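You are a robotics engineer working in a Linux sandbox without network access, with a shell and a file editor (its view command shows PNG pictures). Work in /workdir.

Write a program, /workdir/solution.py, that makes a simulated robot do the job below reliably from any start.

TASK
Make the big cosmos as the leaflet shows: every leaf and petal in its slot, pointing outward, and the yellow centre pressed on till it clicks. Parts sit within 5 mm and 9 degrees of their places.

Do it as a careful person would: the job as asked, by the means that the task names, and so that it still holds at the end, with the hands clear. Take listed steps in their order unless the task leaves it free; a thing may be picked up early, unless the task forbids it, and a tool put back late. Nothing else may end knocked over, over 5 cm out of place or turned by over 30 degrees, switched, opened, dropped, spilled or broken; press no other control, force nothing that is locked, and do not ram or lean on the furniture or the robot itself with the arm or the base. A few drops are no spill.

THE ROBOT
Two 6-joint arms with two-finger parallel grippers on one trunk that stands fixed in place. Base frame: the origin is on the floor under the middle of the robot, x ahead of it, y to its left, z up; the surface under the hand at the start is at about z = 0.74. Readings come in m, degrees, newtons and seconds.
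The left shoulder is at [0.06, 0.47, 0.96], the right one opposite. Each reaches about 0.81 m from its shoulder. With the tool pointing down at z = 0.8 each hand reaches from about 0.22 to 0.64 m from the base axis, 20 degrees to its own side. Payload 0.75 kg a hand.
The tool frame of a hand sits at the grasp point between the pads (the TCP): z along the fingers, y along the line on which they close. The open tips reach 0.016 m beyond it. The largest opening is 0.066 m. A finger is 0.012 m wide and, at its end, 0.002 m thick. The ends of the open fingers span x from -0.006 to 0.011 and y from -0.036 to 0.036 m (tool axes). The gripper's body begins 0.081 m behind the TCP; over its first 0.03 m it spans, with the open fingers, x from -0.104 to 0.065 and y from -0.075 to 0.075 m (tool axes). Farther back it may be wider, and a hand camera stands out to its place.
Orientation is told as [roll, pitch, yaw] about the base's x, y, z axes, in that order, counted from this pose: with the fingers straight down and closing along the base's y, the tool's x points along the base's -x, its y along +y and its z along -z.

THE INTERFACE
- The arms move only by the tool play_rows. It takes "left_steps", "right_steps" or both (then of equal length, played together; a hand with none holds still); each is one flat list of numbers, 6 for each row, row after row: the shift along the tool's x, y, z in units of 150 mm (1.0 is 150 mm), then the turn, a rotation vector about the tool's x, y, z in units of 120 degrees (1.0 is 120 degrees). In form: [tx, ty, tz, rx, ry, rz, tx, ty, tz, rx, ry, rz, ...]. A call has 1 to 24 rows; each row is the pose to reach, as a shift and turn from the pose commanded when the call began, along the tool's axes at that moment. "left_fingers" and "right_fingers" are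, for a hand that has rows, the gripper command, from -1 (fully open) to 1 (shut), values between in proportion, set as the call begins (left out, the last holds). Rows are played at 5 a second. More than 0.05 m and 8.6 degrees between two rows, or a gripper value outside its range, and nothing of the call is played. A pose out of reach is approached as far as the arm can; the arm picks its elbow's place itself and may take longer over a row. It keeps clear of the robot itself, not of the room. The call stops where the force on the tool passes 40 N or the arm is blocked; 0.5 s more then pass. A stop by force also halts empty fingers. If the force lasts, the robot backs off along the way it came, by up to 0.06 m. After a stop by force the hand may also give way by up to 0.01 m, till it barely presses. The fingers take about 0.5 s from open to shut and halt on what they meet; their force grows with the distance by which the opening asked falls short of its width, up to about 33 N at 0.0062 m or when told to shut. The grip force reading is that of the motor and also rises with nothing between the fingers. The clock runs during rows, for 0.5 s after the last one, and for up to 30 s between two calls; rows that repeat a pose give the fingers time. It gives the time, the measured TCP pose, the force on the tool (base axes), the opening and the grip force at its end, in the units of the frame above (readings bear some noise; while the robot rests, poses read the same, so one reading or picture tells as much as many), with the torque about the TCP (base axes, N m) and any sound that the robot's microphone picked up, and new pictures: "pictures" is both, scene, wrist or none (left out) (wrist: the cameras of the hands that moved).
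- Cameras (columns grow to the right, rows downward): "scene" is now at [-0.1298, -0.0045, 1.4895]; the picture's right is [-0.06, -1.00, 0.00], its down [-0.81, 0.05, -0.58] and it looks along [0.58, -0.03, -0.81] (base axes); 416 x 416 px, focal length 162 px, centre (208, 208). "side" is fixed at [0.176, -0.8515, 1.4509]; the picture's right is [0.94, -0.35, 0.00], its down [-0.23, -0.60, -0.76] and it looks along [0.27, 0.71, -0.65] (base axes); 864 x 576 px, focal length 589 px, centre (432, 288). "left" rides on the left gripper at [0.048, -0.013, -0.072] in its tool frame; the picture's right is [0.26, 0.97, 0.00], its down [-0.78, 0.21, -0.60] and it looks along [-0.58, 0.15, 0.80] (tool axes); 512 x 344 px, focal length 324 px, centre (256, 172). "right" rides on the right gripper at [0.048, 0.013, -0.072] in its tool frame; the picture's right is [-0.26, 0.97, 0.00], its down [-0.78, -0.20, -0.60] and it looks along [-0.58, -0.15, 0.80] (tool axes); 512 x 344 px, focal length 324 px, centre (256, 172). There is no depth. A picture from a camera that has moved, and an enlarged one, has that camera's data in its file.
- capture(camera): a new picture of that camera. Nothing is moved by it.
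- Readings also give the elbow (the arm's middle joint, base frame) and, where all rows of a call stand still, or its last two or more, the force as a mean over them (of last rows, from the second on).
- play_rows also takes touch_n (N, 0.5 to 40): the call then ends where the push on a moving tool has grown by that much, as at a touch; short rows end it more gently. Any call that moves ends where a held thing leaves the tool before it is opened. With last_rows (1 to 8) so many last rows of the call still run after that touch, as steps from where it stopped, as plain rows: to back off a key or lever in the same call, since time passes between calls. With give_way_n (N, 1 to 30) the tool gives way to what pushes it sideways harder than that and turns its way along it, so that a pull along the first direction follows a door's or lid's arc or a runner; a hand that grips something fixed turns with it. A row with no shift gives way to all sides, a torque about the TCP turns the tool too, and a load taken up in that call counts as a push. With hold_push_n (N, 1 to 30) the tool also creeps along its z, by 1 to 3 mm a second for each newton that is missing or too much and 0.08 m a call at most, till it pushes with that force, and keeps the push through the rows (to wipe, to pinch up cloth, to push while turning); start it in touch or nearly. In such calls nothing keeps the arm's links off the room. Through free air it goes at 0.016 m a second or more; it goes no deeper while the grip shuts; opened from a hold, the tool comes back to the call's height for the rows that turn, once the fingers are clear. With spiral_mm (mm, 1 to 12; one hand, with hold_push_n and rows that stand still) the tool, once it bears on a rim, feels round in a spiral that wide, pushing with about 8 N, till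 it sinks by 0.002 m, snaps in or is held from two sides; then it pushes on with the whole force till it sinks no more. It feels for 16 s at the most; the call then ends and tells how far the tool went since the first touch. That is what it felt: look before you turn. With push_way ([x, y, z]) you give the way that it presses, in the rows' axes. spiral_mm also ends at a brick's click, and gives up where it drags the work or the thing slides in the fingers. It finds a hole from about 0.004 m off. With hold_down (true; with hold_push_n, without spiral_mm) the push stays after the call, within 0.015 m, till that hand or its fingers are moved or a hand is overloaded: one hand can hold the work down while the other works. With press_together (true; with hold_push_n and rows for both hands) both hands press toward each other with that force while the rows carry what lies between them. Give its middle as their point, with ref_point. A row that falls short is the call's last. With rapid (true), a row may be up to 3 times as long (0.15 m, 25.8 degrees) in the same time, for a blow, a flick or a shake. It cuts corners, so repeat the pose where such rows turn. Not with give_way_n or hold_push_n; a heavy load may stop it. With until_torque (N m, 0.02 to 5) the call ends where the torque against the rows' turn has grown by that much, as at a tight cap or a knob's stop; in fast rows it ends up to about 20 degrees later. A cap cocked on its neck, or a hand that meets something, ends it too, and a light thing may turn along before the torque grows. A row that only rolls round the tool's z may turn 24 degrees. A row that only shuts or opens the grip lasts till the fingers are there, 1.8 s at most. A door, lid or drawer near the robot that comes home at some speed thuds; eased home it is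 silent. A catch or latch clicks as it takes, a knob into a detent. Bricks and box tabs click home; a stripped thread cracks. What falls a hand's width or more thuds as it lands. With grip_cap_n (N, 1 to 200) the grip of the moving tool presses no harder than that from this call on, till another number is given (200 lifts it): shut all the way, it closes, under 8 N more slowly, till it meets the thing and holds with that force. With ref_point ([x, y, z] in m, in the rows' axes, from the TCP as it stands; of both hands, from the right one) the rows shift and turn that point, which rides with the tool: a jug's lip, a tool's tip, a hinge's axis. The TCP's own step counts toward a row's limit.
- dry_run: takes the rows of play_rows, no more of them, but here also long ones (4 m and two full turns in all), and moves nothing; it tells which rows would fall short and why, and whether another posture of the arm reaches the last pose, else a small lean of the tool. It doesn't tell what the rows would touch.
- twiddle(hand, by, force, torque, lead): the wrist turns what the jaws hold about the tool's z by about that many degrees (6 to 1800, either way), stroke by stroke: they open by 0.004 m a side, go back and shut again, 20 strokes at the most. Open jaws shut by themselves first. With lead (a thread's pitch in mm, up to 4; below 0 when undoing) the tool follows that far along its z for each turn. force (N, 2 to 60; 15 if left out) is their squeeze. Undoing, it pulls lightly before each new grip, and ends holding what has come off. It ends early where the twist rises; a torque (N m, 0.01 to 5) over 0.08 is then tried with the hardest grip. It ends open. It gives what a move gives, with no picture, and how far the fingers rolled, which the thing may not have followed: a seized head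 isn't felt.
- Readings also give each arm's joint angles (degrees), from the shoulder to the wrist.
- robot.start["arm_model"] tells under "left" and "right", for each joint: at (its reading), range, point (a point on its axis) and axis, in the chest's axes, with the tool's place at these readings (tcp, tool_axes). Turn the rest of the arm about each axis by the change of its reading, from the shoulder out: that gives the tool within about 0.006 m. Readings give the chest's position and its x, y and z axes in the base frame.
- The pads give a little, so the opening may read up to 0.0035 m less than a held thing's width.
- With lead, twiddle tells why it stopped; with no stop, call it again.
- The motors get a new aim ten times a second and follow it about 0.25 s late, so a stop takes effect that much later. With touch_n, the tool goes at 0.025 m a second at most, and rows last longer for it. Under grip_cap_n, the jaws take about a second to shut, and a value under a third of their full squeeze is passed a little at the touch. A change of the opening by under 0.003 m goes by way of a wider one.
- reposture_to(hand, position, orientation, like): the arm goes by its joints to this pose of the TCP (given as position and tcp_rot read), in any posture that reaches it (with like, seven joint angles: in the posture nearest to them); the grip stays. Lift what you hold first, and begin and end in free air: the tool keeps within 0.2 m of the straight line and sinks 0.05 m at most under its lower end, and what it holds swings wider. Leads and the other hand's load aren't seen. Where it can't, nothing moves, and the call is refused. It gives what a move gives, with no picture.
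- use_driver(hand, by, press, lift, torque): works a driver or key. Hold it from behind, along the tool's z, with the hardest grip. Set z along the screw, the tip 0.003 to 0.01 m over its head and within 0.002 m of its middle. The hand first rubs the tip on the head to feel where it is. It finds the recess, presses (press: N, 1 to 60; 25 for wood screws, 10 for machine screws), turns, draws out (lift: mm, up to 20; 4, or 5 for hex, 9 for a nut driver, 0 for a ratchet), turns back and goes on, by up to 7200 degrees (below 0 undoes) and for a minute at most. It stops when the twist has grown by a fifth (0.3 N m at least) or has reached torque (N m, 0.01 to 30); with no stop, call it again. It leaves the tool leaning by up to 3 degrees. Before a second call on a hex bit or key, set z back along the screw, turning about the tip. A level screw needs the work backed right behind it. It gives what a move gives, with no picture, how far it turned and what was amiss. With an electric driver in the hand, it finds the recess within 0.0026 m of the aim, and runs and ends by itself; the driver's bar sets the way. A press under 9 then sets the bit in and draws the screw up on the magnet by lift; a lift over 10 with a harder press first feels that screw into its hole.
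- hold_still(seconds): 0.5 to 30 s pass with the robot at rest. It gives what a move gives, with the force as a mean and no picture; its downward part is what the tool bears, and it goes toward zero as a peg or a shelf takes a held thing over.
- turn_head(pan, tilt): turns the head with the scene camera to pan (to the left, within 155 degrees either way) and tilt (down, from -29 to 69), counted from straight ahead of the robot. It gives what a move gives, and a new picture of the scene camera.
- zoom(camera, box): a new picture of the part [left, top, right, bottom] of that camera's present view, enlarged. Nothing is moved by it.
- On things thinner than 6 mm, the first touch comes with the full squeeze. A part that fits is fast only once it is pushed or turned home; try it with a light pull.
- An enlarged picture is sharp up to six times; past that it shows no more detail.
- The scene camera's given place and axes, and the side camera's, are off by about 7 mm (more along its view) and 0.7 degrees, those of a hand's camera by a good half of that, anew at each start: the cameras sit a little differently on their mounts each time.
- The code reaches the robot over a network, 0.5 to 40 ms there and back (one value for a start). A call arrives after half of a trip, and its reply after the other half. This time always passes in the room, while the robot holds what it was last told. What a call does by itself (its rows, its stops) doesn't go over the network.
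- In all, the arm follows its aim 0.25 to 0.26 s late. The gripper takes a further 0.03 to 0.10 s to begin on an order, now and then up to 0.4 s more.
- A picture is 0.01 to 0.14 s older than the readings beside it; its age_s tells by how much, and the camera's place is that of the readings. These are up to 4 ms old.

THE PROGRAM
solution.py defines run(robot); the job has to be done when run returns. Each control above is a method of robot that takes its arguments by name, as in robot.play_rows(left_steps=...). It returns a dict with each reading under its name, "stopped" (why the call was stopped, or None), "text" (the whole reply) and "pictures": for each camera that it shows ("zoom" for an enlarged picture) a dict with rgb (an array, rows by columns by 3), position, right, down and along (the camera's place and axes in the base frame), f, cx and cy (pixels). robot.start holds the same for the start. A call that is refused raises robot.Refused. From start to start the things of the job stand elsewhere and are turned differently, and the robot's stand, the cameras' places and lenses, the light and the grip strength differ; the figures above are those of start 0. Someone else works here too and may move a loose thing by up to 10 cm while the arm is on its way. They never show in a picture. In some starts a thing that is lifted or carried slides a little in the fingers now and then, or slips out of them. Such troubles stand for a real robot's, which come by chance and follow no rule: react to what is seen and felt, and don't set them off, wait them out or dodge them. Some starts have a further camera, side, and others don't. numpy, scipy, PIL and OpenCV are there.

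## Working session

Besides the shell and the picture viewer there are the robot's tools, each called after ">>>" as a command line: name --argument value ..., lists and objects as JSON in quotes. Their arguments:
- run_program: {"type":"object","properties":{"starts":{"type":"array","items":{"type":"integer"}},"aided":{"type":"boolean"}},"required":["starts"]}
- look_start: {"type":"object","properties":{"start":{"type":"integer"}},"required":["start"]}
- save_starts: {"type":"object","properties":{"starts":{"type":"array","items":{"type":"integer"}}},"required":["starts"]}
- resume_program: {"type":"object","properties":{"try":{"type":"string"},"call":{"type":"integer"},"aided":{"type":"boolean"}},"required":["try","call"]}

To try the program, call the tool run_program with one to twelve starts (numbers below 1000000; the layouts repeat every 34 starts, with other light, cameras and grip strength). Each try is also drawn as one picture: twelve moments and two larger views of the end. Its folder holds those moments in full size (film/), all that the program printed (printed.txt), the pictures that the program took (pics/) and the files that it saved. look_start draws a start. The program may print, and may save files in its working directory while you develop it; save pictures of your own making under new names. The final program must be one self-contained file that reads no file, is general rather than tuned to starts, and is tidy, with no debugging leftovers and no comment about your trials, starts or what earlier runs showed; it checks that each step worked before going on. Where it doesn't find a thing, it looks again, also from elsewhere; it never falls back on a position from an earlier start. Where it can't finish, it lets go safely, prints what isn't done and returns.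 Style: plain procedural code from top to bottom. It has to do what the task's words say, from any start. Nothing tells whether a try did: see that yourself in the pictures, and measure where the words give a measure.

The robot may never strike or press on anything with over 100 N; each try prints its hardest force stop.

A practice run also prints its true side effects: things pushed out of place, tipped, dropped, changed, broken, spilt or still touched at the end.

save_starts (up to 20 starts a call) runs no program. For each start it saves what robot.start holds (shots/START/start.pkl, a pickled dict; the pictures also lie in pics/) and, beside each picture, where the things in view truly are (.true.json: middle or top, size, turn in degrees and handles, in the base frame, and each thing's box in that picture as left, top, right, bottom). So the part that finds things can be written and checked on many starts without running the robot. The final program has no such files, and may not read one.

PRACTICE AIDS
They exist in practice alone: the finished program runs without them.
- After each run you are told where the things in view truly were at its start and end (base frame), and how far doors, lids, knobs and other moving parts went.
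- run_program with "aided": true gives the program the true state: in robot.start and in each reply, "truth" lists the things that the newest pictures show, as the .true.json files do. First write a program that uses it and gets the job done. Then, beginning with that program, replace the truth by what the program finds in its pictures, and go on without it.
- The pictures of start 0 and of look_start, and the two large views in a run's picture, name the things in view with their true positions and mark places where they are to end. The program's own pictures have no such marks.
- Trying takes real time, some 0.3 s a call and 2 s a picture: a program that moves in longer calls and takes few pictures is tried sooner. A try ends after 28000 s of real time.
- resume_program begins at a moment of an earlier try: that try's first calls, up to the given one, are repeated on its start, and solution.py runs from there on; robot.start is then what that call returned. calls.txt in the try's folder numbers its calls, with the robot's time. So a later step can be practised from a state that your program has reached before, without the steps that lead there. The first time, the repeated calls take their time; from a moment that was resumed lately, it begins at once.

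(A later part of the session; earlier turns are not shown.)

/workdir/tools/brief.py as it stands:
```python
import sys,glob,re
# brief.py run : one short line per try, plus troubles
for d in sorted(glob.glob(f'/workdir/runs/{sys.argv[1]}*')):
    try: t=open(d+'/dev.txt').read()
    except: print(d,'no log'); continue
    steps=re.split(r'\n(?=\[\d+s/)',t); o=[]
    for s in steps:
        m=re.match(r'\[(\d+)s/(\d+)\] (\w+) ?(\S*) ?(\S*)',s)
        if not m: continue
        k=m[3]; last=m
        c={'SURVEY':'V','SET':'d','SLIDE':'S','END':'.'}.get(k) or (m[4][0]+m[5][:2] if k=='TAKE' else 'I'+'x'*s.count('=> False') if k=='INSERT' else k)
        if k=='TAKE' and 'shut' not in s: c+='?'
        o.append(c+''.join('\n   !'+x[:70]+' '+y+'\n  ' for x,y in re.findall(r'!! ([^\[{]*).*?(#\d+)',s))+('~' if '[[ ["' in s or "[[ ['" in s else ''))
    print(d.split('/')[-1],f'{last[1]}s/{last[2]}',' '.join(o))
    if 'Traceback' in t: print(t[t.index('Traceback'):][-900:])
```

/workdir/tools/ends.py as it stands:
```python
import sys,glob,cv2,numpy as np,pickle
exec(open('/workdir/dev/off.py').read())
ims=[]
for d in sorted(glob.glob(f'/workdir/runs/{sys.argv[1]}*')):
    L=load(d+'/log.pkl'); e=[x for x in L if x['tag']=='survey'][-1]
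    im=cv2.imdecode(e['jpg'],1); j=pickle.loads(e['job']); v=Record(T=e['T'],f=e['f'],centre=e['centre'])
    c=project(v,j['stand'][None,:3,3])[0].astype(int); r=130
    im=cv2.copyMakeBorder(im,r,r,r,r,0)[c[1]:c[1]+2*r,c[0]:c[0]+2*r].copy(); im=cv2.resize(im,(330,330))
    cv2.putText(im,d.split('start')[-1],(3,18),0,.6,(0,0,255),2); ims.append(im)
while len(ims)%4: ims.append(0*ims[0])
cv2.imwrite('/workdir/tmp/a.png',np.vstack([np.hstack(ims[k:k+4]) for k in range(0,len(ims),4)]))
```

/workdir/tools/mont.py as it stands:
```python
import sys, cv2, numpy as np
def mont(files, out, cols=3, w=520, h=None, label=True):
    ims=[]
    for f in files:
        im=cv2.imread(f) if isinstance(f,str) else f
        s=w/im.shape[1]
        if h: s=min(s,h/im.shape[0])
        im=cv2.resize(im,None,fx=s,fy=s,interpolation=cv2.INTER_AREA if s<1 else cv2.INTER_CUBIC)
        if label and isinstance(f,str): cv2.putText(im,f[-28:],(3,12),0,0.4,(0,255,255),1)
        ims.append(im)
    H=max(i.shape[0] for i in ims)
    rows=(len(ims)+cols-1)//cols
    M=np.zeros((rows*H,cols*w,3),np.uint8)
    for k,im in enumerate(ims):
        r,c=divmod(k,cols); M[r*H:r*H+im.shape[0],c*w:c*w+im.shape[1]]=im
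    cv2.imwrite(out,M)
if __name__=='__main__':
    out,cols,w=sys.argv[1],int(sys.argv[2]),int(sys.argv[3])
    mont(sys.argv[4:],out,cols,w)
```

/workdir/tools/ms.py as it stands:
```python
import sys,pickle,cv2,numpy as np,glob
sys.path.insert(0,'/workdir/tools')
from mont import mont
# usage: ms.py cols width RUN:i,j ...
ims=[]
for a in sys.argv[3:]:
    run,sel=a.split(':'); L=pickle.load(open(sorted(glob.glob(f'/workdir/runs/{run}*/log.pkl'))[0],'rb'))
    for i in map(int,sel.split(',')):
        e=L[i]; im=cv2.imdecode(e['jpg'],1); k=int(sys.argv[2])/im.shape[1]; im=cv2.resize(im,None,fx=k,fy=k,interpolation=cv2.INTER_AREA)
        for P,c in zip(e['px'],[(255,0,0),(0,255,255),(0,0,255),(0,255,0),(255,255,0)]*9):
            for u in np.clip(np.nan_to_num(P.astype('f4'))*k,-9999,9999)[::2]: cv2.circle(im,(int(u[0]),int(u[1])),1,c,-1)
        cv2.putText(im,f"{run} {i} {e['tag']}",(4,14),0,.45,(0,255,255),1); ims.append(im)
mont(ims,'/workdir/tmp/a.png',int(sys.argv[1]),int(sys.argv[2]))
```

>>> run_program --starts '[54,55,56,57,58,59,60,61,62,63,64,65]'

```text
start 54: the program ran to its end; ended at 1315 s after 860 calls; force stops 0; side effects: none; picture: runs/036_start54/film.png
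truly, at the start (base frame, m): flower stand middle [0.547, -0.034, 0.816], turned -88.0 degrees; large petal middle [0.368, 0.417, 0.742], turned 148.0 degrees; large petal middle [0.404, 0.27, 0.767], turned 0.0 degrees; large petal middle [0.392, -0.04, 0.742], turned -61.0 degrees; large petal middle [0.404, 0.13, 0.767], turned 0.0 degrees; large petal middle [0.568, 0.345, 0.767], turned -6.0 degrees; large petal middle [0.561, 0.276, 0.767], turned -6.0 degrees; large petal middle [0.555, 0.206, 0.767], turned -6.0 degrees; large petal middle [0.548, 0.136, 0.767], turned -6.0 degrees; small petal middle [0.466, -0.517, 0.742], turned -15.0 degrees; small petal middle [0.406, 0.056, 0.742], turned -8.0 degrees; small petal middle [0.534, -0.213, 0.742], turned 115.0 degrees; small petal middle [0.316, -0.174, 0.742], turned 90.0 degrees; small petal middle [0.392, -0.368, 0.752], turned 158.0 degrees; crepe leaf middle [0.619, -0.502, 0.742], turned -4.0 degrees; crepe leaf middle [0.685, -0.192, 0.742], turned -97.0 degrees
truly, at the end (base frame, m): flower stand middle [0.403, -0.057, 0.816], turned -104.0 degrees; large petal middle [0.488, -0.078, 0.872], turned -14.0 degrees; large petal middle [0.327, -0.102, 0.872], turned -149.0 degrees; large petal middle [0.478, -0.011, 0.872], turned 31.0 degrees; large petal middle [0.381, -0.143, 0.872], turned -104.0 degrees; large petal middle [0.424, 0.029, 0.872], turned 76.0 degrees; large petal middle [0.357, 0.019, 0.872], turned 121.0 degrees; large petal middle [0.317, -0.035, 0.872], turned 166.0 degrees; large petal middle [0.448, -0.133, 0.872], turned -59.0 degrees; small petal middle [0.356, -0.076, 0.877], turned -158.0 degrees; small petal middle [0.452, -0.07, 0.877], turned -14.0 degrees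; small petal middle [0.37, -0.018, 0.877], turned 130.0 degrees; small petal middle [0.406, -0.107, 0.877], turned -86.0 degrees; small petal middle [0.429, -0.014, 0.877], turned 58.0 degrees; crepe leaf middle [0.344, -0.143, 0.781], turned -124.0 degrees; crepe leaf middle [0.392, 0.047, 0.781], turned 96.0 degrees
the small part is not where it was seen

start 55: the program ran to its end; ended at 1408 s after 949 calls; force stops 0; side effects: none; picture: runs/036_start55/film.png
truly, at the start (base frame, m): flower stand middle [0.503, -0.062, 0.816], turned 95.0 degrees; large petal middle [0.44, 0.398, 0.744], turned -81.0 degrees; large petal middle [0.417, 0.284, 0.767], turned -8.0 degrees; large petal middle [0.407, 0.214, 0.767], turned -8.0 degrees; large petal middle [0.397, 0.145, 0.767], turned -8.0 degrees; large petal middle [0.615, 0.351, 0.744], turned 173.0 degrees; large petal middle [0.608, 0.23, 0.767], turned -10.0 degrees; large petal middle [0.596, 0.161, 0.767], turned -10.0 degrees; large petal middle [0.585, 0.092, 0.767], turned -10.0 degrees; small petal middle [0.638, -0.301, 0.742], turned -141.0 degrees; small petal middle [0.365, 0.05, 0.742], turned 109.0 degrees; small petal middle [0.631, -0.485, 0.742], turned 37.0 degrees; small petal middle [0.367, -0.086, 0.742], turned -99.0 degrees; small petal middle [0.322, -0.277, 0.742], turned -112.0 degrees; crepe leaf middle [0.641, -0.006, 0.742], turned 92.0 degrees; crepe leaf middle [0.488, -0.325, 0.752], turned -22.0 degrees
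truly, at the end (base frame, m): flower stand middle [0.466, -0.066, 0.816], turned -57.0 degrees; large petal middle [0.392, -0.114, 0.872], turned -147.0 degrees; large petal middle [0.483, 0.021, 0.872], turned 78.0 degrees; large petal middle [0.539, -0.017, 0.872], turned 33.0 degrees; large petal middle [0.448, -0.152, 0.872], turned -102.0 degrees; large petal middle [0.552, -0.083, 0.872], turned -12.0 degrees; large petal middle [0.417, 0.008, 0.872], turned 123.0 degrees; large petal middle [0.514, -0.14, 0.872], turned -57.0 degrees; large petal middle [0.379, -0.048, 0.872], turned 168.0 degrees; small petal middle [0.508, -0.038, 0.877], turned 33.0 degrees; small petal middle [0.415, -0.064, 0.877], turned 177.0 degrees; small petal middle [0.452, -0.017, 0.877], turned 105.0 degrees; small petal middle [0.505, -0.098, 0.877], turned -39.0 degrees; small petal middle [0.448, -0.113, 0.877], turned -111.0 degrees; crepe leaf middle [0.49, -0.167, 0.781], turned -77.0 degrees; crepe leaf middle [0.382, -0.004, 0.781], turned 143.0 degrees
the right arm was stopped: stopped in row 15 (right hand): the held thing left the tool; the commanded pose is now the measured one
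something is in the right hand's way

start 56: the program ran to its end; ended at 1642 s after 1051 calls; force stops 0; side effects: none; picture: runs/036_start56/film.png
truly, at the start (base frame, m): flower stand middle [0.518, 0.018, 0.816], turned 86.0 degrees; large petal middle [0.302, 0.393, 0.745], turned 54.0 degrees; large petal middle [0.351, 0.29, 0.767], turned 2.0 degrees; large petal middle [0.353, 0.22, 0.767], turned 2.0 degrees; large petal middle [0.355, 0.15, 0.767], turned 2.0 degrees; large petal middle [0.597, 0.177, 0.742], turned -96.0 degrees; large petal middle [0.484, 0.32, 0.767], turned 0.0 degrees; large petal middle [0.484, 0.25, 0.767], turned 0.0 degrees; large petal middle [0.484, 0.18, 0.767], turned 0.0 degrees; small petal middle [0.477, -0.107, 0.742], turned 173.0 degrees; small petal middle [0.409, -0.124, 0.742], turned 54.0 degrees; small petal middle [0.325, -0.062, 0.742], turned -123.0 degrees; small petal middle [0.336, -0.312, 0.772], turned 1.0 degrees; small petal middle [0.658, -0.373, 0.742], turned 22.0 degrees; crepe leaf middle [0.603, -0.226, 0.742], turned 77.0 degrees; crepe leaf middle [0.415, -0.315, 0.744], turned -84.0 degrees
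truly, at the end (base frame, m): flower stand middle [0.423, -0.08, 0.816], turned -41.0 degrees; large petal middle [0.356, -0.022, 0.872], turned 139.0 degrees; large petal middle [0.335, -0.086, 0.872], turned -176.0 degrees; large petal middle [0.417, 0.008, 0.872], turned 94.0 degrees; large petal middle [0.481, -0.013, 0.872], turned 49.0 degrees; large petal middle [0.43, -0.168, 0.872], turned -86.0 degrees; large petal middle [0.49, -0.138, 0.872], turned -41.0 degrees; large petal middle [0.365, -0.146, 0.872], turned -131.0 degrees; large petal middle [0.511, -0.073, 0.872], turned 4.0 degrees; small petal middle [0.47, -0.099, 0.877], turned -23.0 degrees; small petal middle [0.398, -0.036, 0.877], turned 121.0 degrees; small petal middle [0.419, -0.13, 0.877], turned -95.0 degrees; small petal middle [0.457, -0.042, 0.877], turned 49.0 degrees; small petal middle [0.374, -0.091, 0.877], turned -167.0 degrees; crepe leaf middle [0.326, -0.042, 0.781], turned 159.0 degrees; crepe leaf middle [0.474, -0.171, 0.781], turned -61.0 degrees

start 57: the program ran to its end; ended at 1947 s after 1308 calls; force stops 0; side effects: none; picture: runs/036_start57/film.png
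truly, at the start (base frame, m): flower stand middle [0.585, -0.012, 0.816], turned 6.0 degrees; large petal middle [0.41, 0.411, 0.752], turned -70.0 degrees; large petal middle [0.448, 0.313, 0.767], turned 6.0 degrees; large petal middle [0.419, 0.002, 0.742], turned 88.0 degrees; large petal middle [0.441, 0.179, 0.752], turned 150.0 degrees; large petal middle [0.614, 0.464, 0.742], turned 167.0 degrees; large petal middle [0.667, 0.297, 0.752], turned 146.0 degrees; large petal middle [0.606, 0.217, 0.767], turned -17.0 degrees; large petal middle [0.585, 0.15, 0.767], turned -17.0 degrees; small petal middle [0.672, -0.169, 0.742], turned -42.0 degrees; small petal middle [0.394, -0.213, 0.752], turned -49.0 degrees; small petal middle [0.43, -0.103, 0.752], turned -94.0 degrees; small petal middle [0.396, -0.322, 0.752], turned 32.0 degrees; small petal middle [0.484, -0.433, 0.742], turned 149.0 degrees; crepe leaf middle [0.567, -0.178, 0.742], turned 46.0 degrees; crepe leaf middle [0.509, -0.337, 0.752], turned 89.0 degrees
truly, at the end (base frame, m): flower stand middle [0.558, -0.144, 0.816], turned 90.0 degrees; large petal middle [0.557, -0.233, 0.872], turned -90.0 degrees; large petal middle [0.495, -0.082, 0.872], turned 135.0 degrees; large petal middle [0.62, -0.082, 0.872], turned 45.0 degrees; large petal middle [0.62, -0.207, 0.872], turned -45.0 degrees; large petal middle [0.469, -0.144, 0.872], turned 180.0 degrees; large petal middle [0.495, -0.207, 0.872], turned -135.0 degrees; large petal middle [0.558, -0.056, 0.872], turned 90.0 degrees; large petal middle [0.646, -0.144, 0.872], turned 0.0 degrees; small petal middle [0.507, -0.144, 0.877], turned 180.0 degrees; small petal middle [0.599, -0.174, 0.877], turned -36.0 degrees;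 small petal middle [0.542, -0.193, 0.878], turned -108.0 degrees; small petal middle [0.542, -0.096, 0.877], turned 108.0 degrees; small petal middle [0.599, -0.114, 0.877], turned 36.0 degrees; crepe leaf middle [0.594, -0.047, 0.781], turned 70.0 degrees; crepe leaf middle [0.593, -0.242, 0.781], turned -70.0 degrees
the stand is not where it was seen
the large part is not in the hand as it should be
the right arm was stopped: stopped in row 14 (right hand): the held thing left the tool; the commanded pose is now the measured one

start 58: the program ran to its end; ended at 1378 s after 909 calls; force stops 0; side effects: none; picture: runs/036_start58/film.png
truly, at the start (base frame, m): flower stand middle [0.567, 0.023, 0.816], turned -83.0 degrees; large petal middle [0.419, 0.449, 0.743], turned -1.0 degrees; large petal middle [0.454, 0.32, 0.767], turned 0.0 degrees; large petal middle [0.408, 0.079, 0.742], turned 151.0 degrees; large petal middle [0.428, 0.217, 0.752], turned 141.0 degrees; large petal middle [0.598, 0.371, 0.767], turned -3.0 degrees; large petal middle [0.595, 0.301, 0.767], turned -3.0 degrees; large petal middle [0.591, 0.231, 0.767], turned -3.0 degrees; large petal middle [0.588, 0.161, 0.767], turned -3.0 degrees; small petal middle [0.442, -0.15, 0.772], turned 0.0 degrees; small petal middle [0.404, -0.013, 0.742], turned 75.0 degrees; small petal middle [0.435, -0.473, 0.742], turned 51.0 degrees; small petal middle [0.375, -0.311, 0.745], turned 34.0 degrees; small petal middle [0.542, -0.442, 0.742], turned 90.0 degrees; crepe leaf middle [0.649, -0.309, 0.752], turned 124.0 degrees; crepe leaf middle [0.673, -0.159, 0.742], turned -75.0 degrees
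truly, at the end (base frame, m): flower stand middle [0.451, 0.021, 0.816], turned 53.0 degrees; large petal middle [0.463, -0.067, 0.872], turned -82.0 degrees; large petal middle [0.397, -0.05, 0.872], turned -127.0 degrees; large petal middle [0.439, 0.108, 0.872], turned 98.0 degrees; large petal middle [0.538, 0.033, 0.872], turned 8.0 degrees; large petal middle [0.38, 0.074, 0.872], turned 143.0 degrees; large petal middle [0.521, -0.033, 0.872], turned -37.0 degrees; large petal middle [0.504, 0.091, 0.872], turned 53.0 degrees; large petal middle [0.363, 0.009, 0.872], turned -172.0 degrees; small petal middle [0.465, -0.028, 0.877], turned -73.0 degrees; small petal middle [0.41, 0.051, 0.877], turned 143.0 degrees; small petal middle [0.467, 0.068, 0.877], turned 71.0 degrees; small petal middle [0.501, 0.019, 0.877], turned -1.0 degrees; small petal middle [0.409, -0.008, 0.877], turned -145.0 degrees; crepe leaf middle [0.538, 0.077, 0.781], turned 33.0 degrees; crepe leaf middle [0.42, -0.079, 0.781], turned -107.0 degrees
the large part is not in the hand as it should be
the stand is not where it was seen
the stand is not where it was seen

start 59: the program ran to its end; ended at 1582 s after 1020 calls; force stops 1, the hardest at 40 N; side effects: none; picture: runs/036_start59/film.png
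truly, at the start (base frame, m): flower stand middle [0.497, 0.016, 0.816], turned -176.0 degrees; large petal middle [0.337, 0.451, 0.743], turned -21.0 degrees; large petal middle [0.347, 0.045, 0.742], turned -122.0 degrees; large petal middle [0.354, 0.299, 0.752], turned 141.0 degrees; large petal middle [0.306, 0.159, 0.752], turned 6.0 degrees; large petal middle [0.516, 0.444, 0.752], turned -112.0 degrees; large petal middle [0.562, 0.351, 0.767], turned 19.0 degrees; large petal middle [0.585, 0.285, 0.767], turned 19.0 degrees; large petal middle [0.608, 0.219, 0.767], turned 19.0 degrees; small petal middle [0.435, -0.13, 0.742], turned -39.0 degrees; small petal middle [0.342, -0.2, 0.772], turned 0.0 degrees; small petal middle [0.416, -0.431, 0.742], turned 153.0 degrees; small petal middle [0.521, -0.201, 0.742], turned 155.0 degrees; small petal middle [0.27, -0.323, 0.742], turned -118.0 degrees; crepe leaf middle [0.614, -0.362, 0.742], turned -64.0 degrees; crepe leaf middle [0.3, -0.42, 0.742], turned -177.0 degrees
truly, at the end (base frame, m): flower stand middle [0.418, -0.025, 0.816], turned -100.0 degrees; large petal middle [0.49, 0.026, 0.872], turned 35.0 degrees; large petal middle [0.346, -0.077, 0.872], turned -145.0 degrees; large petal middle [0.403, -0.113, 0.872], turned -99.0 degrees; large petal middle [0.331, -0.011, 0.872], turned 170.0 degrees; large petal middle [0.433, 0.062, 0.872], turned 80.0 degrees; large petal middle [0.367, 0.046, 0.872], turned 125.0 degrees; large petal middle [0.469, -0.097, 0.872], turned -54.0 degrees; large petal middle [0.505, -0.04, 0.872], turned -10.0 degrees; small petal middle [0.373, -0.048, 0.877], turned -153.0 degrees; small petal middle [0.383, 0.011, 0.877], turned 134.0 degrees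; small petal middle [0.425, -0.076, 0.877], turned -81.0 degrees; small petal middle [0.441, 0.02, 0.877], turned 62.0 degrees; small petal middle [0.468, -0.034, 0.877], turned -10.0 degrees; crepe leaf middle [0.399, 0.077, 0.781], turned 101.0 degrees; crepe leaf middle [0.367, -0.116, 0.781], turned -120.0 degrees
the large part is not in the hand as it should be
the right arm was stopped: stopped in row 1 (right hand): the force on the tool passed its limit at 40 N (the readings are from after the stop); the commanded pose is now the measured one

start 60: the program ran to its end; ended at 1271 s after 905 calls; force stops 0; side effects: none; picture: runs/036_start60/film.png
truly, at the start (base frame, m): flower stand middle [0.463, 0.05, 0.816], turned -90.0 degrees; large petal middle [0.32, 0.492, 0.744], turned -175.0 degrees; large petal middle [0.354, 0.37, 0.767], turned 0.0 degrees; large petal middle [0.291, 0.261, 0.752], turned -42.0 degrees; large petal middle [0.325, 0.101, 0.742], turned -87.0 degrees; large petal middle [0.574, 0.459, 0.742], turned -2.0 degrees; large petal middle [0.484, 0.37, 0.767], turned 0.0 degrees; large petal middle [0.419, 0.271, 0.752], turned 15.0 degrees; large petal middle [0.581, 0.235, 0.742], turned 178.0 degrees; small petal middle [0.457, -0.083, 0.742], turned 28.0 degrees; small petal middle [0.368, -0.382, 0.742], turned -19.0 degrees; small petal middle [0.593, -0.331, 0.742], turned -69.0 degrees; small petal middle [0.556, -0.202, 0.742], turned -31.0 degrees; small petal middle [0.474, -0.351, 0.742], turned 146.0 degrees; crepe leaf middle [0.605, -0.099, 0.742], turned 36.0 degrees; crepe leaf middle [0.42, -0.208, 0.749], turned 10.0 degrees
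truly, at the end (base frame, m): flower stand middle [0.423, 0.005, 0.816], turned 157.0 degrees; large petal middle [0.342, 0.039, 0.872], turned 157.0 degrees; large petal middle [0.342, -0.029, 0.872], turned -158.0 degrees; large petal middle [0.505, -0.029, 0.872], turned -23.0 degrees; large petal middle [0.457, -0.077, 0.872], turned -68.0 degrees; large petal middle [0.389, -0.077, 0.872], turned -113.0 degrees; large petal middle [0.458, 0.086, 0.872], turned 67.0 degrees; large petal middle [0.39, 0.087, 0.872], turned 112.0 degrees; large petal middle [0.505, 0.039, 0.872], turned 22.0 degrees; small petal middle [0.462, -0.028, 0.877], turned -41.0 degrees; small petal middle [0.373, 0.009, 0.877], turned 175.0 degrees; small petal middle [0.466, 0.032, 0.878], turned 31.0 degrees; small petal middle [0.412, 0.054, 0.877], turned 103.0 degrees; small petal middle [0.404, -0.042, 0.877], turned -113.0 degrees; crepe leaf middle [0.527, 0.0, 0.781], turned -3.0 degrees; crepe leaf middle [0.347, 0.075, 0.781], turned 137.0 degrees
something is in the right hand's way
something is in the right hand's way

start 61: the program ran to its end; ended at 1285 s after 827 calls; force stops 0; side effects: none; picture: runs/036_start61/film.png
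truly, at the start (base frame, m): flower stand middle [0.515, 0.021, 0.816], turned 172.0 degrees; large petal middle [0.335, 0.564, 0.752], turned -109.0 degrees; large petal middle [0.342, 0.437, 0.767], turned 2.0 degrees; large petal middle [0.344, 0.367, 0.767], turned 2.0 degrees; large petal middle [0.355, 0.177, 0.742], turned 152.0 degrees; large petal middle [0.543, 0.542, 0.742], turned -95.0 degrees; large petal middle [0.484, 0.42, 0.767], turned 0.0 degrees; large petal middle [0.554, 0.313, 0.742], turned -135.0 degrees; large petal middle [0.563, 0.181, 0.742], turned -34.0 degrees; small petal middle [0.324, -0.33, 0.742], turned -170.0 degrees; small petal middle [0.332, -0.076, 0.772], turned 0.0 degrees; small petal middle [0.293, -0.193, 0.752], turned -35.0 degrees; small petal middle [0.665, -0.105, 0.742], turned -46.0 degrees; small petal middle [0.385, -0.035, 0.742], turned -73.0 degrees; crepe leaf middle [0.342, 0.073, 0.742], turned 15.0 degrees; crepe leaf middle [0.459, -0.354, 0.742], turned -48.0 degrees
truly, at the end (base frame, m): flower stand middle [0.433, 0.041, 0.816], turned -19.0 degrees; large petal middle [0.405, -0.043, 0.872], turned -109.0 degrees; large petal middle [0.35, 0.07, 0.872], turned 161.0 degrees; large petal middle [0.395, 0.12, 0.872], turned 116.0 degrees; large petal middle [0.462, 0.124, 0.872], turned 71.0 degrees; large petal middle [0.513, 0.079, 0.872], turned 26.0 degrees; large petal middle [0.354, 0.002, 0.872], turned -154.0 degrees; large petal middle [0.472, -0.039, 0.872], turned -64.0 degrees; large petal middle [0.517, 0.012, 0.872], turned -19.0 degrees; small petal middle [0.45, 0.089, 0.877], turned 71.0 degrees; small petal middle [0.393, 0.071, 0.877], turned 143.0 degrees; small petal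 middle [0.484, 0.04, 0.877], turned -1.0 degrees; small petal middle [0.448, -0.008, 0.877], turned -73.0 degrees; small petal middle [0.392, 0.012, 0.877], turned -145.0 degrees; crepe leaf middle [0.329, 0.039, 0.781], turned -179.0 degrees; crepe leaf middle [0.514, -0.025, 0.781], turned -39.0 degrees
something is in the left hand's way

start 62: the program ran to its end; ended at 1408 s after 974 calls; force stops 0; side effects: none; picture: runs/036_start62/film.png
truly, at the start (base frame, m): flower stand middle [0.463, 0.0, 0.816], turned -90.0 degrees; large petal middle [0.355, 0.406, 0.752], turned 172.0 degrees; large petal middle [0.354, 0.32, 0.767], turned 0.0 degrees; large petal middle [0.354, 0.25, 0.767], turned 0.0 degrees; large petal middle [0.317, 0.079, 0.742], turned -76.0 degrees; large petal middle [0.608, 0.362, 0.742], turned 157.0 degrees; large petal middle [0.484, 0.32, 0.767], turned 0.0 degrees; large petal middle [0.484, 0.25, 0.767], turned 0.0 degrees; large petal middle [0.601, 0.125, 0.742], turned 84.0 degrees; small petal middle [0.433, -0.142, 0.742], turned -42.0 degrees; small petal middle [0.563, -0.274, 0.742], turned -98.0 degrees; small petal middle [0.328, -0.239, 0.772], turned -5.0 degrees; small petal middle [0.422, -0.481, 0.742], turned -11.0 degrees; small petal middle [0.319, -0.338, 0.772], turned -5.0 degrees; crepe leaf middle [0.637, -0.179, 0.742], turned -21.0 degrees; crepe leaf middle [0.604, -0.39, 0.742], turned -62.0 degrees
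truly, at the end (base frame, m): flower stand middle [0.455, -0.112, 0.816], turned 32.0 degrees; large petal middle [0.436, -0.199, 0.872], turned -103.0 degrees; large petal middle [0.369, -0.093, 0.872], turned 167.0 degrees; large petal middle [0.474, -0.026, 0.872], turned 77.0 degrees; large petal middle [0.502, -0.187, 0.872], turned -58.0 degrees; large petal middle [0.407, -0.038, 0.872], turned 122.0 degrees; large petal middle [0.38, -0.16, 0.872], turned -148.0 degrees; large petal middle [0.529, -0.065, 0.872], turned 32.0 degrees; large petal middle [0.541, -0.132, 0.872], turned -13.0 degrees; small petal middle [0.427, -0.07, 0.877], turned 122.0 degrees; small petal middle [0.487, -0.073, 0.877], turned 50.0 degrees; small petal middle [0.406, -0.125, 0.877], turned -166.0 degrees; small petal middle [0.452, -0.163, 0.877], turned -94.0 degrees; small petal middle [0.502, -0.131, 0.877], turned -22.0 degrees; crepe leaf middle [0.391, -0.195, 0.781], turned -128.0 degrees; crepe leaf middle [0.556, -0.09, 0.781], turned 12.0 degrees

start 63: the program ran to its end; ended at 1471 s after 1002 calls; force stops 0; side effects: none; picture: runs/036_start63/film.png
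truly, at the start (base frame, m): flower stand middle [0.508, -0.071, 0.816], turned -92.0 degrees; large petal middle [0.39, 0.307, 0.767], turned -3.0 degrees; large petal middle [0.387, 0.237, 0.767], turned -3.0 degrees; large petal middle [0.383, 0.167, 0.767], turned -3.0 degrees; large petal middle [0.31, 0.043, 0.727], turned -32.0 degrees; large petal middle [0.514, 0.396, 0.742], turned -104.0 degrees; large petal middle [0.647, 0.274, 0.742], turned -9.0 degrees; large petal middle [0.532, 0.169, 0.767], turned 5.0 degrees; large petal middle [0.552, 0.066, 0.745], turned -164.0 degrees; small petal middle [0.338, -0.157, 0.742], turned -151.0 degrees; small petal middle [0.394, -0.352, 0.752], turned -158.0 degrees; small petal middle [0.485, -0.203, 0.742], turned 89.0 degrees; small petal middle [0.686, -0.175, 0.742], turned 106.0 degrees; small petal middle [0.39, -0.445, 0.746], turned 161.0 degrees; crepe leaf middle [0.598, -0.311, 0.742], turned 84.0 degrees; crepe leaf middle [0.561, -0.43, 0.742], turned -71.0 degrees
truly, at the end (base frame, m): flower stand middle [0.465, -0.053, 0.816], turned -178.0 degrees; large petal middle [0.525, 0.012, 0.872], turned 47.0 degrees; large petal middle [0.462, 0.035, 0.872], turned 92.0 degrees; large petal middle [0.553, -0.05, 0.872], turned 2.0 degrees; large petal middle [0.401, 0.007, 0.872], turned 137.0 degrees; large petal middle [0.377, -0.056, 0.872], turned -178.0 degrees; large petal middle [0.53, -0.113, 0.872], turned -43.0 degrees; large petal middle [0.405, -0.118, 0.872], turned -133.0 degrees; large petal middle [0.468, -0.141, 0.872], turned -88.0 degrees; small petal middle [0.418, -0.071, 0.878], turned -160.0 degrees; small petal middle [0.466, -0.104, 0.878], turned -88.0 degrees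; small petal middle [0.493, -0.011, 0.877], turned 56.0 degrees; small petal middle [0.514, -0.067, 0.877], turned -16.0 degrees; small petal middle [0.434, -0.013, 0.877], turned 128.0 degrees; crepe leaf middle [0.561, -0.014, 0.781], turned 22.0 degrees; crepe leaf middle [0.366, -0.021, 0.781], turned 162.0 degrees

start 64: the program ran to its end; ended at 1239 s after 831 calls; force stops 0; side effects: none; picture: runs/036_start64/film.png
truly, at the start (base frame, m): flower stand middle [0.532, 0.0, 0.816], turned -103.0 degrees; large petal middle [0.292, 0.457, 0.745], turned -107.0 degrees; large petal middle [0.353, 0.327, 0.767], turned 2.0 degrees; large petal middle [0.338, 0.083, 0.742], turned -92.0 degrees; large petal middle [0.359, 0.187, 0.767], turned 2.0 degrees; large petal middle [0.484, 0.39, 0.767], turned 0.0 degrees; large petal middle [0.484, 0.32, 0.767], turned 0.0 degrees; large petal middle [0.484, 0.25, 0.767], turned 0.0 degrees; large petal middle [0.602, 0.181, 0.742], turned -119.0 degrees; small petal middle [0.543, -0.37, 0.742], turned -64.0 degrees; small petal middle [0.295, -0.254, 0.752], turned 3.0 degrees; small petal middle [0.312, -0.356, 0.742], turned -55.0 degrees; small petal middle [0.448, -0.153, 0.742], turned -73.0 degrees; small petal middle [0.542, -0.219, 0.742], turned -132.0 degrees; crepe leaf middle [0.436, -0.35, 0.749], turned -176.0 degrees; crepe leaf middle [0.36, -0.444, 0.742], turned 154.0 degrees
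truly, at the end (base frame, m): flower stand middle [0.339, 0.045, 0.816], turned -174.0 degrees; large petal middle [0.33, 0.133, 0.872], turned 96.0 degrees; large petal middle [0.251, 0.036, 0.872], turned -174.0 degrees; large petal middle [0.349, -0.042, 0.872], turned -84.0 degrees; large petal middle [0.408, -0.01, 0.872], turned -39.0 degrees; large petal middle [0.27, 0.101, 0.872], turned 141.0 degrees; large petal middle [0.395, 0.114, 0.872], turned 51.0 degrees; large petal middle [0.427, 0.055, 0.872], turned 6.0 degrees; large petal middle [0.284, -0.023, 0.872], turned -129.0 degrees; small petal middle [0.389, 0.035, 0.877], turned -12.0 degrees; small petal middle [0.293, 0.024, 0.877], turned -156.0 degrees; small petal middle [0.365, 0.089, 0.877], turned 60.0 degrees; small petal middle [0.305, 0.083, 0.877], turned 132.0 degrees; small petal middle [0.345, -0.005, 0.877], turned -84.0 degrees; crepe leaf middle [0.238, 0.07, 0.781], turned 166.0 degrees; crepe leaf middle [0.433, 0.091, 0.781], turned 26.0 degrees

start 65: the program ran to its end; ended at 1467 s after 1003 calls; force stops 0; side effects: none; picture: runs/036_start65/film.png
truly, at the start (base frame, m): flower stand middle [0.529, -0.025, 0.816], turned 89.0 degrees; large petal middle [0.391, 0.283, 0.767], turned 1.0 degrees; large petal middle [0.392, 0.213, 0.767], turned 1.0 degrees; large petal middle [0.394, 0.143, 0.767], turned 1.0 degrees; large petal middle [0.317, 0.042, 0.752], turned 60.0 degrees; large petal middle [0.563, 0.418, 0.742], turned -175.0 degrees; large petal middle [0.641, 0.212, 0.742], turned 76.0 degrees; large petal middle [0.534, 0.2, 0.767], turned 0.0 degrees; large petal middle [0.534, 0.13, 0.767], turned 0.0 degrees; small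 petal middle [0.496, -0.162, 0.742], turned -22.0 degrees; small petal middle [0.383, -0.055, 0.742], turned 163.0 degrees; small petal middle [0.646, -0.293, 0.742], turned 87.0 degrees; small petal middle [0.319, -0.505, 0.742], turned -64.0 degrees; small petal middle [0.348, -0.354, 0.752], turned 20.0 degrees; crepe leaf middle [0.592, -0.155, 0.742], turned 128.0 degrees; crepe leaf middle [0.513, -0.404, 0.752], turned -164.0 degrees
truly, at the end (base frame, m): flower stand middle [0.467, -0.032, 0.816], turned -131.0 degrees; large petal middle [0.556, -0.026, 0.872], turned 4.0 degrees; large petal middle [0.526, 0.034, 0.872], turned 49.0 degrees; large petal middle [0.462, 0.056, 0.872], turned 94.0 degrees; large petal middle [0.401, 0.026, 0.872], turned 139.0 degrees; large petal middle [0.473, -0.12, 0.872], turned -86.0 degrees; large petal middle [0.409, -0.098, 0.872], turned -131.0 degrees; large petal middle [0.534, -0.09, 0.872], turned -41.0 degrees; large petal middle [0.379, -0.038, 0.872], turned -176.0 degrees; small petal middle [0.447, -0.078, 0.877], turned -113.0 degrees; small petal middle [0.505, -0.065, 0.877], turned -41.0 degrees; small petal middle [0.456, 0.017, 0.877], turned 103.0 degrees; small petal middle [0.417, -0.027, 0.877], turned 175.0 degrees; small petal middle [0.511, -0.007, 0.878], turned 31.0 degrees; crepe leaf middle [0.376, -0.082, 0.781], turned -151.0 degrees; crepe leaf middle [0.505, 0.065, 0.781], turned 69.0 degrees
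```

```bash
cd /workdir; cp -r src src_036; python tools/ends.py 036; python tools/brief.py 036 | cut -c1-220 | head -90
```

```text
036_start54 2270s/1315 V rle d rle I rle d lle I V rla Ix lla d lla d~ lsm d S V lla I lla I lla I lla I lla I lla I S V lla I V rsm d S V rsm I rsm I lsm I rsm d rsm I rsm?
   !the small part is not where it was seen  #233
   V SEARCH V V rsm Ix V rce I~ V .
036_start55 2426s/1408 V rle I S V S V rsm d S V rle d rle? rle d rle I V lsm d lla d lla d S V lla Ix lla I lla Ix lla I lla I lla I lla I lla I V S V rsm I rsm I rsm I lsm Ix S
   !the right arm was stopped: stopped in row 15 (right hand): the held th #239
   V S V rsm?
   !something is in the right hand's way  #247
   V rsm I V rce d~ rce I~ V .
036_start56 2700s/1642 V S V rle d rle I lla d lla d S V rle d rle Ixx V lla d lla d rsm d rsm d lce d S V lla Ix d lla? lla I lla I lla I lla I lla Ixx lla I lla I lla? lla d~ lla I V rsm d S V rsm I rsm Ixx rsm I rsm I
036_start57 3153s/1947 V S
   !the stand is not where it was seen  #1
   V S V rle I S V S V rle d lle d lle I V rsm d rsm d~ S V rla I lla d lla d lla d S V lla d lla d lla I lla I lla I S V lla I lla d lla d lla d lla d lla I lla Ixxxxxxxx d lla I S V S V lla
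   !the large part is not in the hand as it should be  #255
   V d rla d rla I V rsm I rsm Ix S V rsm Ixx S V rsm I rsm d
   !the right arm was stopped: stopped in row 14 (right hand): the held th #346
   V rsm I V rce I~ V .
036_start58 2410s/1378 V S V rsm d rle I S V lsm d lla d S V rle d rle I V lla d S V lla I lla
   !the large part is not in the hand as it should be  #89
   V lla I lla I lla I lla I lla I lla I S V lla I V lsm I rsm I S V rsm I rsm Ix S V rsm I
   !the stand is not where it was seen  #241
   V I
   !the stand is not where it was seen  #244
   V I d rsm I V rce I~ V .
036_start59 2710s/1581 V S V S V rle d~ rle I S V S V rle d~ rle I V lla d lla d lla d lla d lla d rla
   !the large part is not in the hand as it should be  #91
   V lla d S V lla I lla I lla I lla I lla I lla I lla I lla I V rsm d~ rsm d~ S V rsm I rsm I rsm I rsm Ix S V rsm?
   !the right arm was stopped: stopped in row 1 (right hand): the force on #274
   V rsm I V rce d rce I~ V .
036_start60 2245s/1271 V S V rle?
   !something is in the right hand's way  #8
   V rle d lle Ixxx d lle I rle?
   !something is in the right hand's way  #62
   V rle d rle I V rsm d lla d~ rce d S V lla Ix lla Ixx lla I lla Ix lla I lla I lla Ix lla I V rsm I rsm I rsm I rsm I S V rsm I V rce I~ V .
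036_start61 2306s/1285 V S V rle I lle d lle I V lla Ix lla I lla I S V lce d rsm d lla I lla I S V lla I lla I lla Ixx V lsm I lsm I lsm?
   !something is in the left hand's way  #193
   V rsm d lsm I lsm Ix lce d S V rsm I V lce I~ V .
036_start62 2466s/1408 V rle d rle Ix S V rle d rle Ixx d rle Ixx d rle Ix V lla d lla d rce d S V lla I lla I lla I lla I lla I lla I lla I lla Ixx V rsm I rsm d rce d~ S V rsm Ix rsm I rsm I S V rsm I V rce I~ V .
036_start63 2494s/1471 V rle I S V rle d~ V rle d~ rle Ixxx V rsm d lla d lla d~ lla d rce d~ lla? lla d S V lla I lla I lla Ix lla I S V lla Ix lla I lla I lla I V rsm I rsm I rsm I rsm d rsm d S V rsm I S V rsm I V rce
036_start64 2203s/1239 V S V rle d lle I rle d lle I V lla d S V lla I lla I lla d lla d lce d S V lla I lla I lla I lla I lla I lla I V rsm I rsm I S V rsm Ix rsm I rsm I V lce I~ V .
036_start65 2487s/1467 V lla d rle? rle d rle I lla d S V rle d lle I V rsm d rsm d rla d rla d S V rla I rla I lla I lla Ixx S V lla I lla I lla I d~ lla I S V lla I V S V rsm I rsm Ixxxx rsm I rsm I S V rsm I V rce I~ 
```

View /workdir/tmp/a.png

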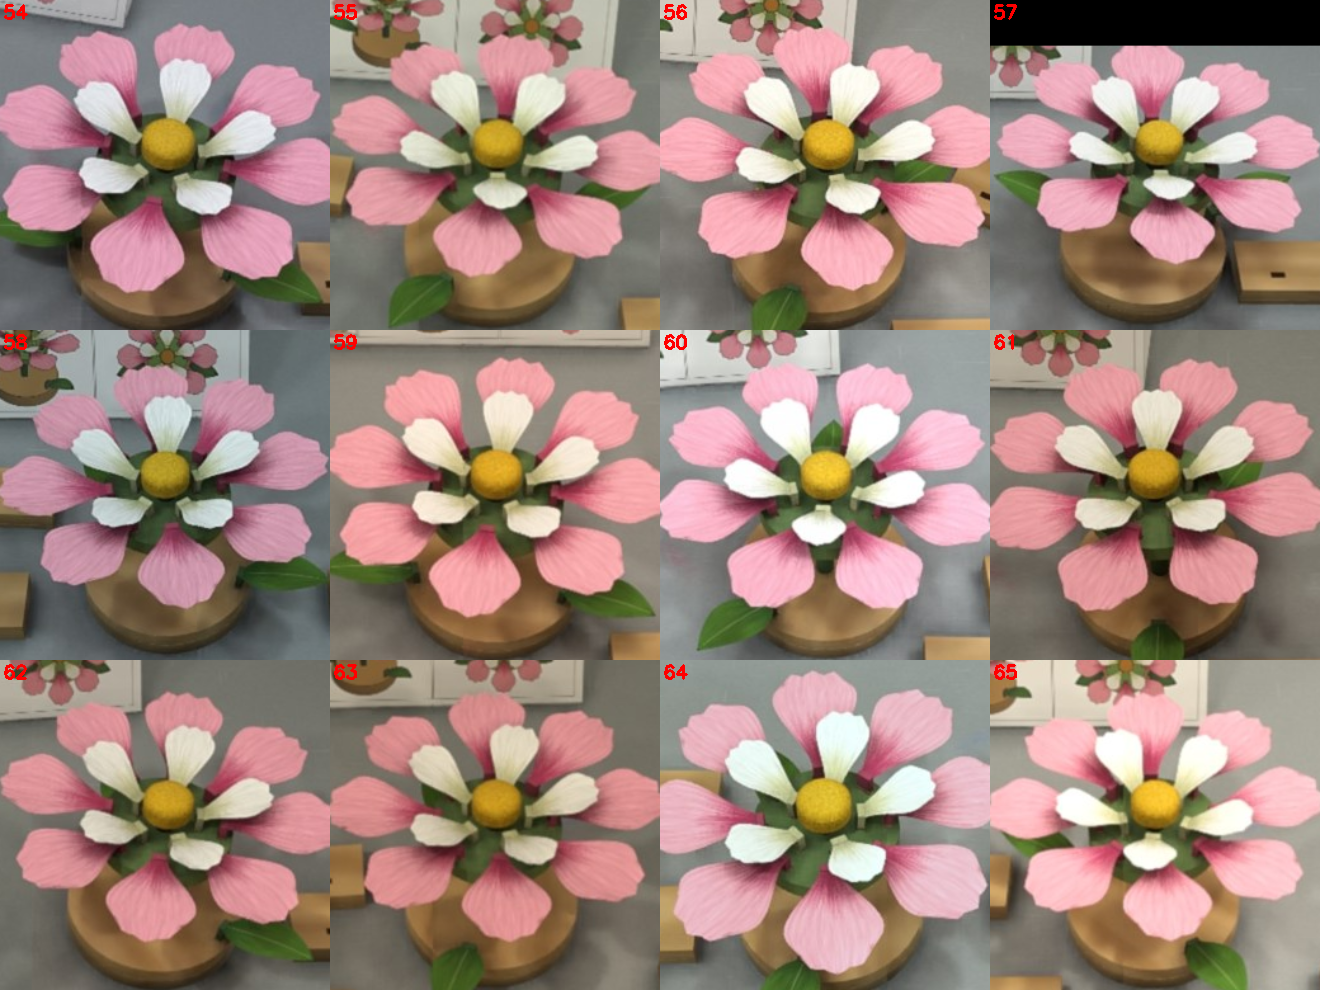

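```bash
cd /workdir; grep -n -B6 -A3 "force on the tool" runs/036_start59/dev.txt | cut -c1-520 | head -24; echo; grep -n -B4 -A1 "the stand is not" runs/036_start58/dev.txt | cut -c1-420; grep -c snap runs/036_*/dev.txt
```

```text
3-[127s/11] SLIDE to [482. 143.] 30 stand #1 0.99 [-11.7   4.3   0.4  -0.1] tw[ 2.4 -1.5 -0.9] stand #2 0.91 [ 0.5  4.  -4.6  0.2] tw[ 2.6 -2.1 -1.1] at [ 0.4 -0.7 -0.8] shut15.7 
4-[206s/69] SURVEY #3 stand [487. 149.] 47 le0.96 le0.93 la1.02 la0.99 la0.96 la0.93 la0.93 la0.91 la0.90 la0.63 sm0.99 sm0.96 sm0.95 sm0.93 sm0.91 ce0.86  @28
5-[219s/69] SLIDE to [489.  38.] 47 stand #4 1.0 [-2.1  3.3 -3.7  0.1] tw[ 2.6 -2.4 -1.1] stand #5 0.91 [ 2.3 -5.   4.4  0.3] tw[ 2.7 -1.7 -1.4] at [-0.3 -1.  -0.6] shut15.6 
6-[273s/113] SURVEY #6 stand [488.  35.] 55 le0.96 le0.93 la1.01 la0.98 la0.95 la0.94 la0.93 la0.93 la0.93 la0.80 sm1.00 sm0.95 sm0.95 sm0.94 sm0.91 ce0.87  @48
7-[277s/113] TAKE right leaf [ 608. -321.] up[-55   2  83] grip8 -34[-1.5  0.  20. ] askew0 cost1.13 w0.566 stand #7 0.97 [-14.7   3.6  -3.3  -0. ] tw[ 4.3  0.1 -1. ] see #8 [0.79] [-1.  1. -2.  0.  2.  0.] fol #9 0.92 [ 3. -2.  4. -1. -1.  0.] fol #10 0.88 [ 0.  1.  0.  0. -0.  0.] at [-0.3  1.1 -0.3] shut10.6 held #11 0.9 -34[-0.7 -0.1 20.7] d [-0.   0.2 -0.2  0. ]    @65
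8-[310s/148] SET DOWN risk0.0 held #12 0.95  d [ 0.2 -0.  -0.2  0.1]  
9:      [[ ["stopped in row 5 (right hand): the force on the tool changed by as much as was asked; the commanded pose now lies on the row's line, as far along as the tool got"] aim [  3.1  18.3 131.7  -5.7  29.6  95.2] lag [-0.3  1.3  0.2 -1.3 -1.7  0.7] sag [ 0.  -0.1  0.  -0.8 -0.7  0.6] ]] [ 375. -450.  742.] -90  @74
10-[334s/165] TAKE right leaf [ 375. -450.] up[-55   0  82] grip59 12f[33.  0. 37.] askew0 cost0.15 w0.367 see #13 [0.95, 0.86] [ 4. -2.  3.  1.  0.  1.] fol #14 0.6 [-15.   4.  -8.  -1.   1.   0.] fol #15 0.39 [ 0.  0.  0.  0.  0. -0.] fol #16 0.94 [-0.  0. -0.  0.  0.  0.] at [ 0.2 -0.4 -0.3] shut39.3 held #17 0.9 13f[33.5  0.4 36.1] d [-0.9  0.5 -0.6  0.4]    @90
11-[373s/192] INSERT leaf 1 w0.535 held #18 0.88  d [ 0.1  0.1 -0.  -0. ]  stand #19 0.99 [ 1.7 -2.2 -1.2 -0. ] tw[ 4.6  0.3 -1.1] held #20 0.9  d [ 0.1 -0.  -0.   0.1]  stand #22 0.85 [-1.5  1.   0.8 -0.1]  held #23 0.9  d [-0.   0.1  0.  -0. ]  stand #24 0.88 [-0.   0.3 -0.   0. ]  
12-    PUSH from [0.8 2.2 8.8]  sunk [ 2.6 -0.2 -4.6] 3x held #25 0.9  d [-0.6 -0.  -0.3 -0.7]  held #26 0.9  d [-0. -0. -0. -0.]  held #27 0.9  d [-0.  0. -0. -0.]  => True [  1.    0.4 -13.5]  stand #28 0.88 [ 0.3 -0.8 -0.   0.1]  SEAT #29 [0.94, 0.94, 0.94, 0.52] proud 0.8   @112
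13-[427s/212] SLIDE to [483. 139.] -105 stand #30 0.98 [ 0.4 -0.1  0.7  0.2] tw[ 2.6 -1.4 -1.3] stand #31 0.94 [-0.2  4.3 -5.2  0.3] tw[ 2.7 -2.  -1.5] at [-0.5  0.6 -1.1] shut15.8 
14-[488s/263] SURVEY #32 stand [486. 151.] -91 le0.92 la1.01 la0.98 la0.96 la0.95 la0.95 la0.94 la0.91 la0.63 sm1.00 sm0.96 sm0.95 sm0.95 sm0.91 ce0.86  @136
15-[503s/263] SLIDE to [496.  69.] -109 stand #33 0.99 [-0.2  3.5 -4.3  0.3] tw[ 2.4 -2.1 -1.1] stand #34 0.98 [-0.5 -1.4  1.7 -0.1] tw[ 2.7 -2.1 -1.3] at [ 0.6 -1.   0.7] shut15.8 
16-[586s/313] SURVEY #35 stand [495.  71.] -110 le0.93 la1.01 la0.99 la0.96 la0.94 la0.93 la0.93 la0.93 la0.80 sm0.99 sm0.96 sm0.94 sm0.93 sm0.91 ce0.87  @158
17-[594s/313] TAKE right leaf [ 358. -416.] up[-56   0  82] grip9 -34f[-1.5  0.  20. ] askew0 cost1.26 w0.296 see #36 [0.92] [  9. -12.   1.  -2.   1.  -0.] fol #37 0.89 [ 0.  6. -2. -1. -2.  1.] fol #38 0.83 [ 1.  1. -1. -1. -0.  0.] at [-0.8 -0.7 -0.7] shut11.3 held #39 0.8 -31f[-0.5 -0.8 19. ] d [-0.3 -1.4 -1.7  2.7]    @172
18-[624s/339] SET DOWN risk0.0 held #40 0.81  d [ 0.2 -0.1 -0.2  0.1]  
19:      [[ ["stopped in row 4 (right hand): the force on the tool changed by as much as was asked; the commanded pose now lies on the row's line, as far along as the tool got"] aim [  2.2  19.6 130.7   1.2  30.4 -93.4] lag [-0.3  1.4 -0.   0.3 -1.4 -0.7] sag [ 0.1 -0.1  0.2 -0.1 -0.5  0.3] ]] [ 375. -450.  742.] -90  @181
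20-[650s/357] TAKE right leaf [ 375. -450.] up[-55   0  82] grip59 12f[33.  0. 37.] askew0 cost0.19 w0.367 see #41 [0.93] [ 4.  0.  4. -2.  1.  1.] fol #42 0.93 [-14.   2.  -6.   2.  -0.  -1.] fol #43 0.93 [-0.  1.  0.  0. -0. -0.] fol #44 0.94 [ 0.  0.  0. -0.  0. -0.] at [-0.4 -1.1  0.4] shut39.1 held #45 0.88 13f[33.2 -0.3 35.5] d [-0.9 -0.7 -0.3  0.2]    @196
21-[677s/378] INSERT leaf 0 w0.553 held #46 0.9  d [0.1 0.2 0.1 0. ]  stand #47 1.0 [ 6.5 -0.7  2.7 -0. ] tw[ 4.7  0.3 -1.1] held #48 0.88  d [ 0.3 -0.1 -0.1  0.3]  stand #50 0.95 [-1.1  0.8  0.6 -0.2]  held #51 0.9  d [-0.8  0.3 -1.5 -3.5]  stand #52 0.85 [-0.3  0.4 -0.4  0. ]  
22-    PUSH from [-0.8  1.1  9. ]  sunk [ 1.3 -0.  -1. ] 3x held #53 0.9  d [ 0.1 -0.  -0.   0.1]  held #54 0.9  d [-0.  -0.  -0.1 -0. ]  held #55 0.91  d [-1.5 -0.  -0.9 -1.8]  => True [ -1.3   0.2 -13.2]  stand #56 0.77 [ 1.7  1.   0.4 -0.1]  SEAT #57 [0.92, 0.92, 0.92, 0.52] proud 0.8 
--
62-[1790s/1027] TAKE left large [ 321. -102.] up[-44  -1  89] grip4 -14[-2.4  0.  20. ] askew0 cost0.11 w0.576 see #189 [0.99] [ 6.  2.  1. -0.  1. -0.] fol #190 1.0 [-1.  1. -0. -0. -0. -0.] fol #191 0.98 [-0.  0. -0.  0. -0. -0.] at [ 0.7 -0.2  0.8] shut11.0 held #192 1.0 -15[-1.5  0.1 18.5] d [ 0.3 -0.1 -0.9  0.5]    @657
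63-[1820s/1046] INSERT large 7 w0.539 held #193 1.0  d [ 0.6  0.1 -0.6  0.6]  stand #194 0.78 [ 1.9 -0.7  3.8  0.3] tw[ 3.5 -1.8 -1. ] held #195 1.0  d [ 0.1  0.2 -0.1  0.1]  stand #197 0.77 [ 1.  -0.9  1.5 -0.4]  
64-    PUSH from [ 0.4 -2.8  7. ]  sunk [-0.9 -0.6 -1.9] 3x held #198 0.76  d [ 0.   0.   0.2 -0.2]  => True [ -1.3   0.5 -14.9]  stand #199 0.72 [-0.4  0.4 -0.6  0.1]  SEAT #200 [0.97, 0.96, 0.38, 0.37] proud 0.4 

74-[2047s/1170] SLIDE to [454.  24.] 49 stand #233 0.68 [ 1.3  0.8  3.9 -0.1] tw[1.1 0.8 0.3] stand #234 0.68 [-1.1 -0.5 -3.8  0.2] tw[1.3 0.7 0.3] at [-0.3 -0.3 -0.6] shut15.5 
75-[2130s/1211] SURVEY #235 stand [451.  24.] 53 sm1.00 ce0.82  @795
76-[2132s/1211] TAKE right small [ 416. -486.] up[-71   1  70] grip8 -34[-1.5  0.  20. ] askew0 cost0.05 w0.396 see #236 [0.99] [ 3. -6.  2. -2. -1. -1.] fol #237 0.94 [-1. -1. -2.  0.  0. -0.] fol #238 0.92 [-0.  0. -0. -0.  0. -0.] at [ 0.  -0.3  0.1] shut10.6 held #239 0.9 -34[-1.  -0.2 19.4] d [-0.1  0.2 -0.8  0.2]    @807
77-[2161s/1230] INSERT small 0 w0.549 held #240 0.86  d [ 1.4 -0.5  2.4  3.6]  
78:  !! the stand is not where it was seen [0.99] {'stand': 0.37, 'part': 0.86, 'track': 0.72} #241
79-[2196s/1243] SURVEY #242 stand [451.  24.] 53 ce0.75  @815
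80-[2197s/1243] INSERT small 0 w0.538 held #243 0.82  d [1.5 0.1 0.4 2.7]  
81:  !! the stand is not where it was seen [0.75] {'stand': 0.3, 'part': 0.82, 'track': 0.71} #244
82-[2230s/1260] SURVEY #245 stand [451.  24.] 53 ce0.79  @824
runs/036_start54/dev.txt:1
runs/036_start55/dev.txt:1
runs/036_start56/dev.txt:1
runs/036_start57/dev.txt:1
runs/036_start58/dev.txt:1
runs/036_start59/dev.txt:1
runs/036_start60/dev.txt:1
runs/036_start61/dev.txt:1
runs/036_start62/dev.txt:1
runs/036_start63/dev.txt:1
runs/036_start64/dev.txt:1
runs/036_start65/dev.txt:1
```

```bash
cd /workdir; python tools/ms.py 4 400 036_start59:271,272,273,274 036_start58:239,240,241,244
```

```text
(no output)
```

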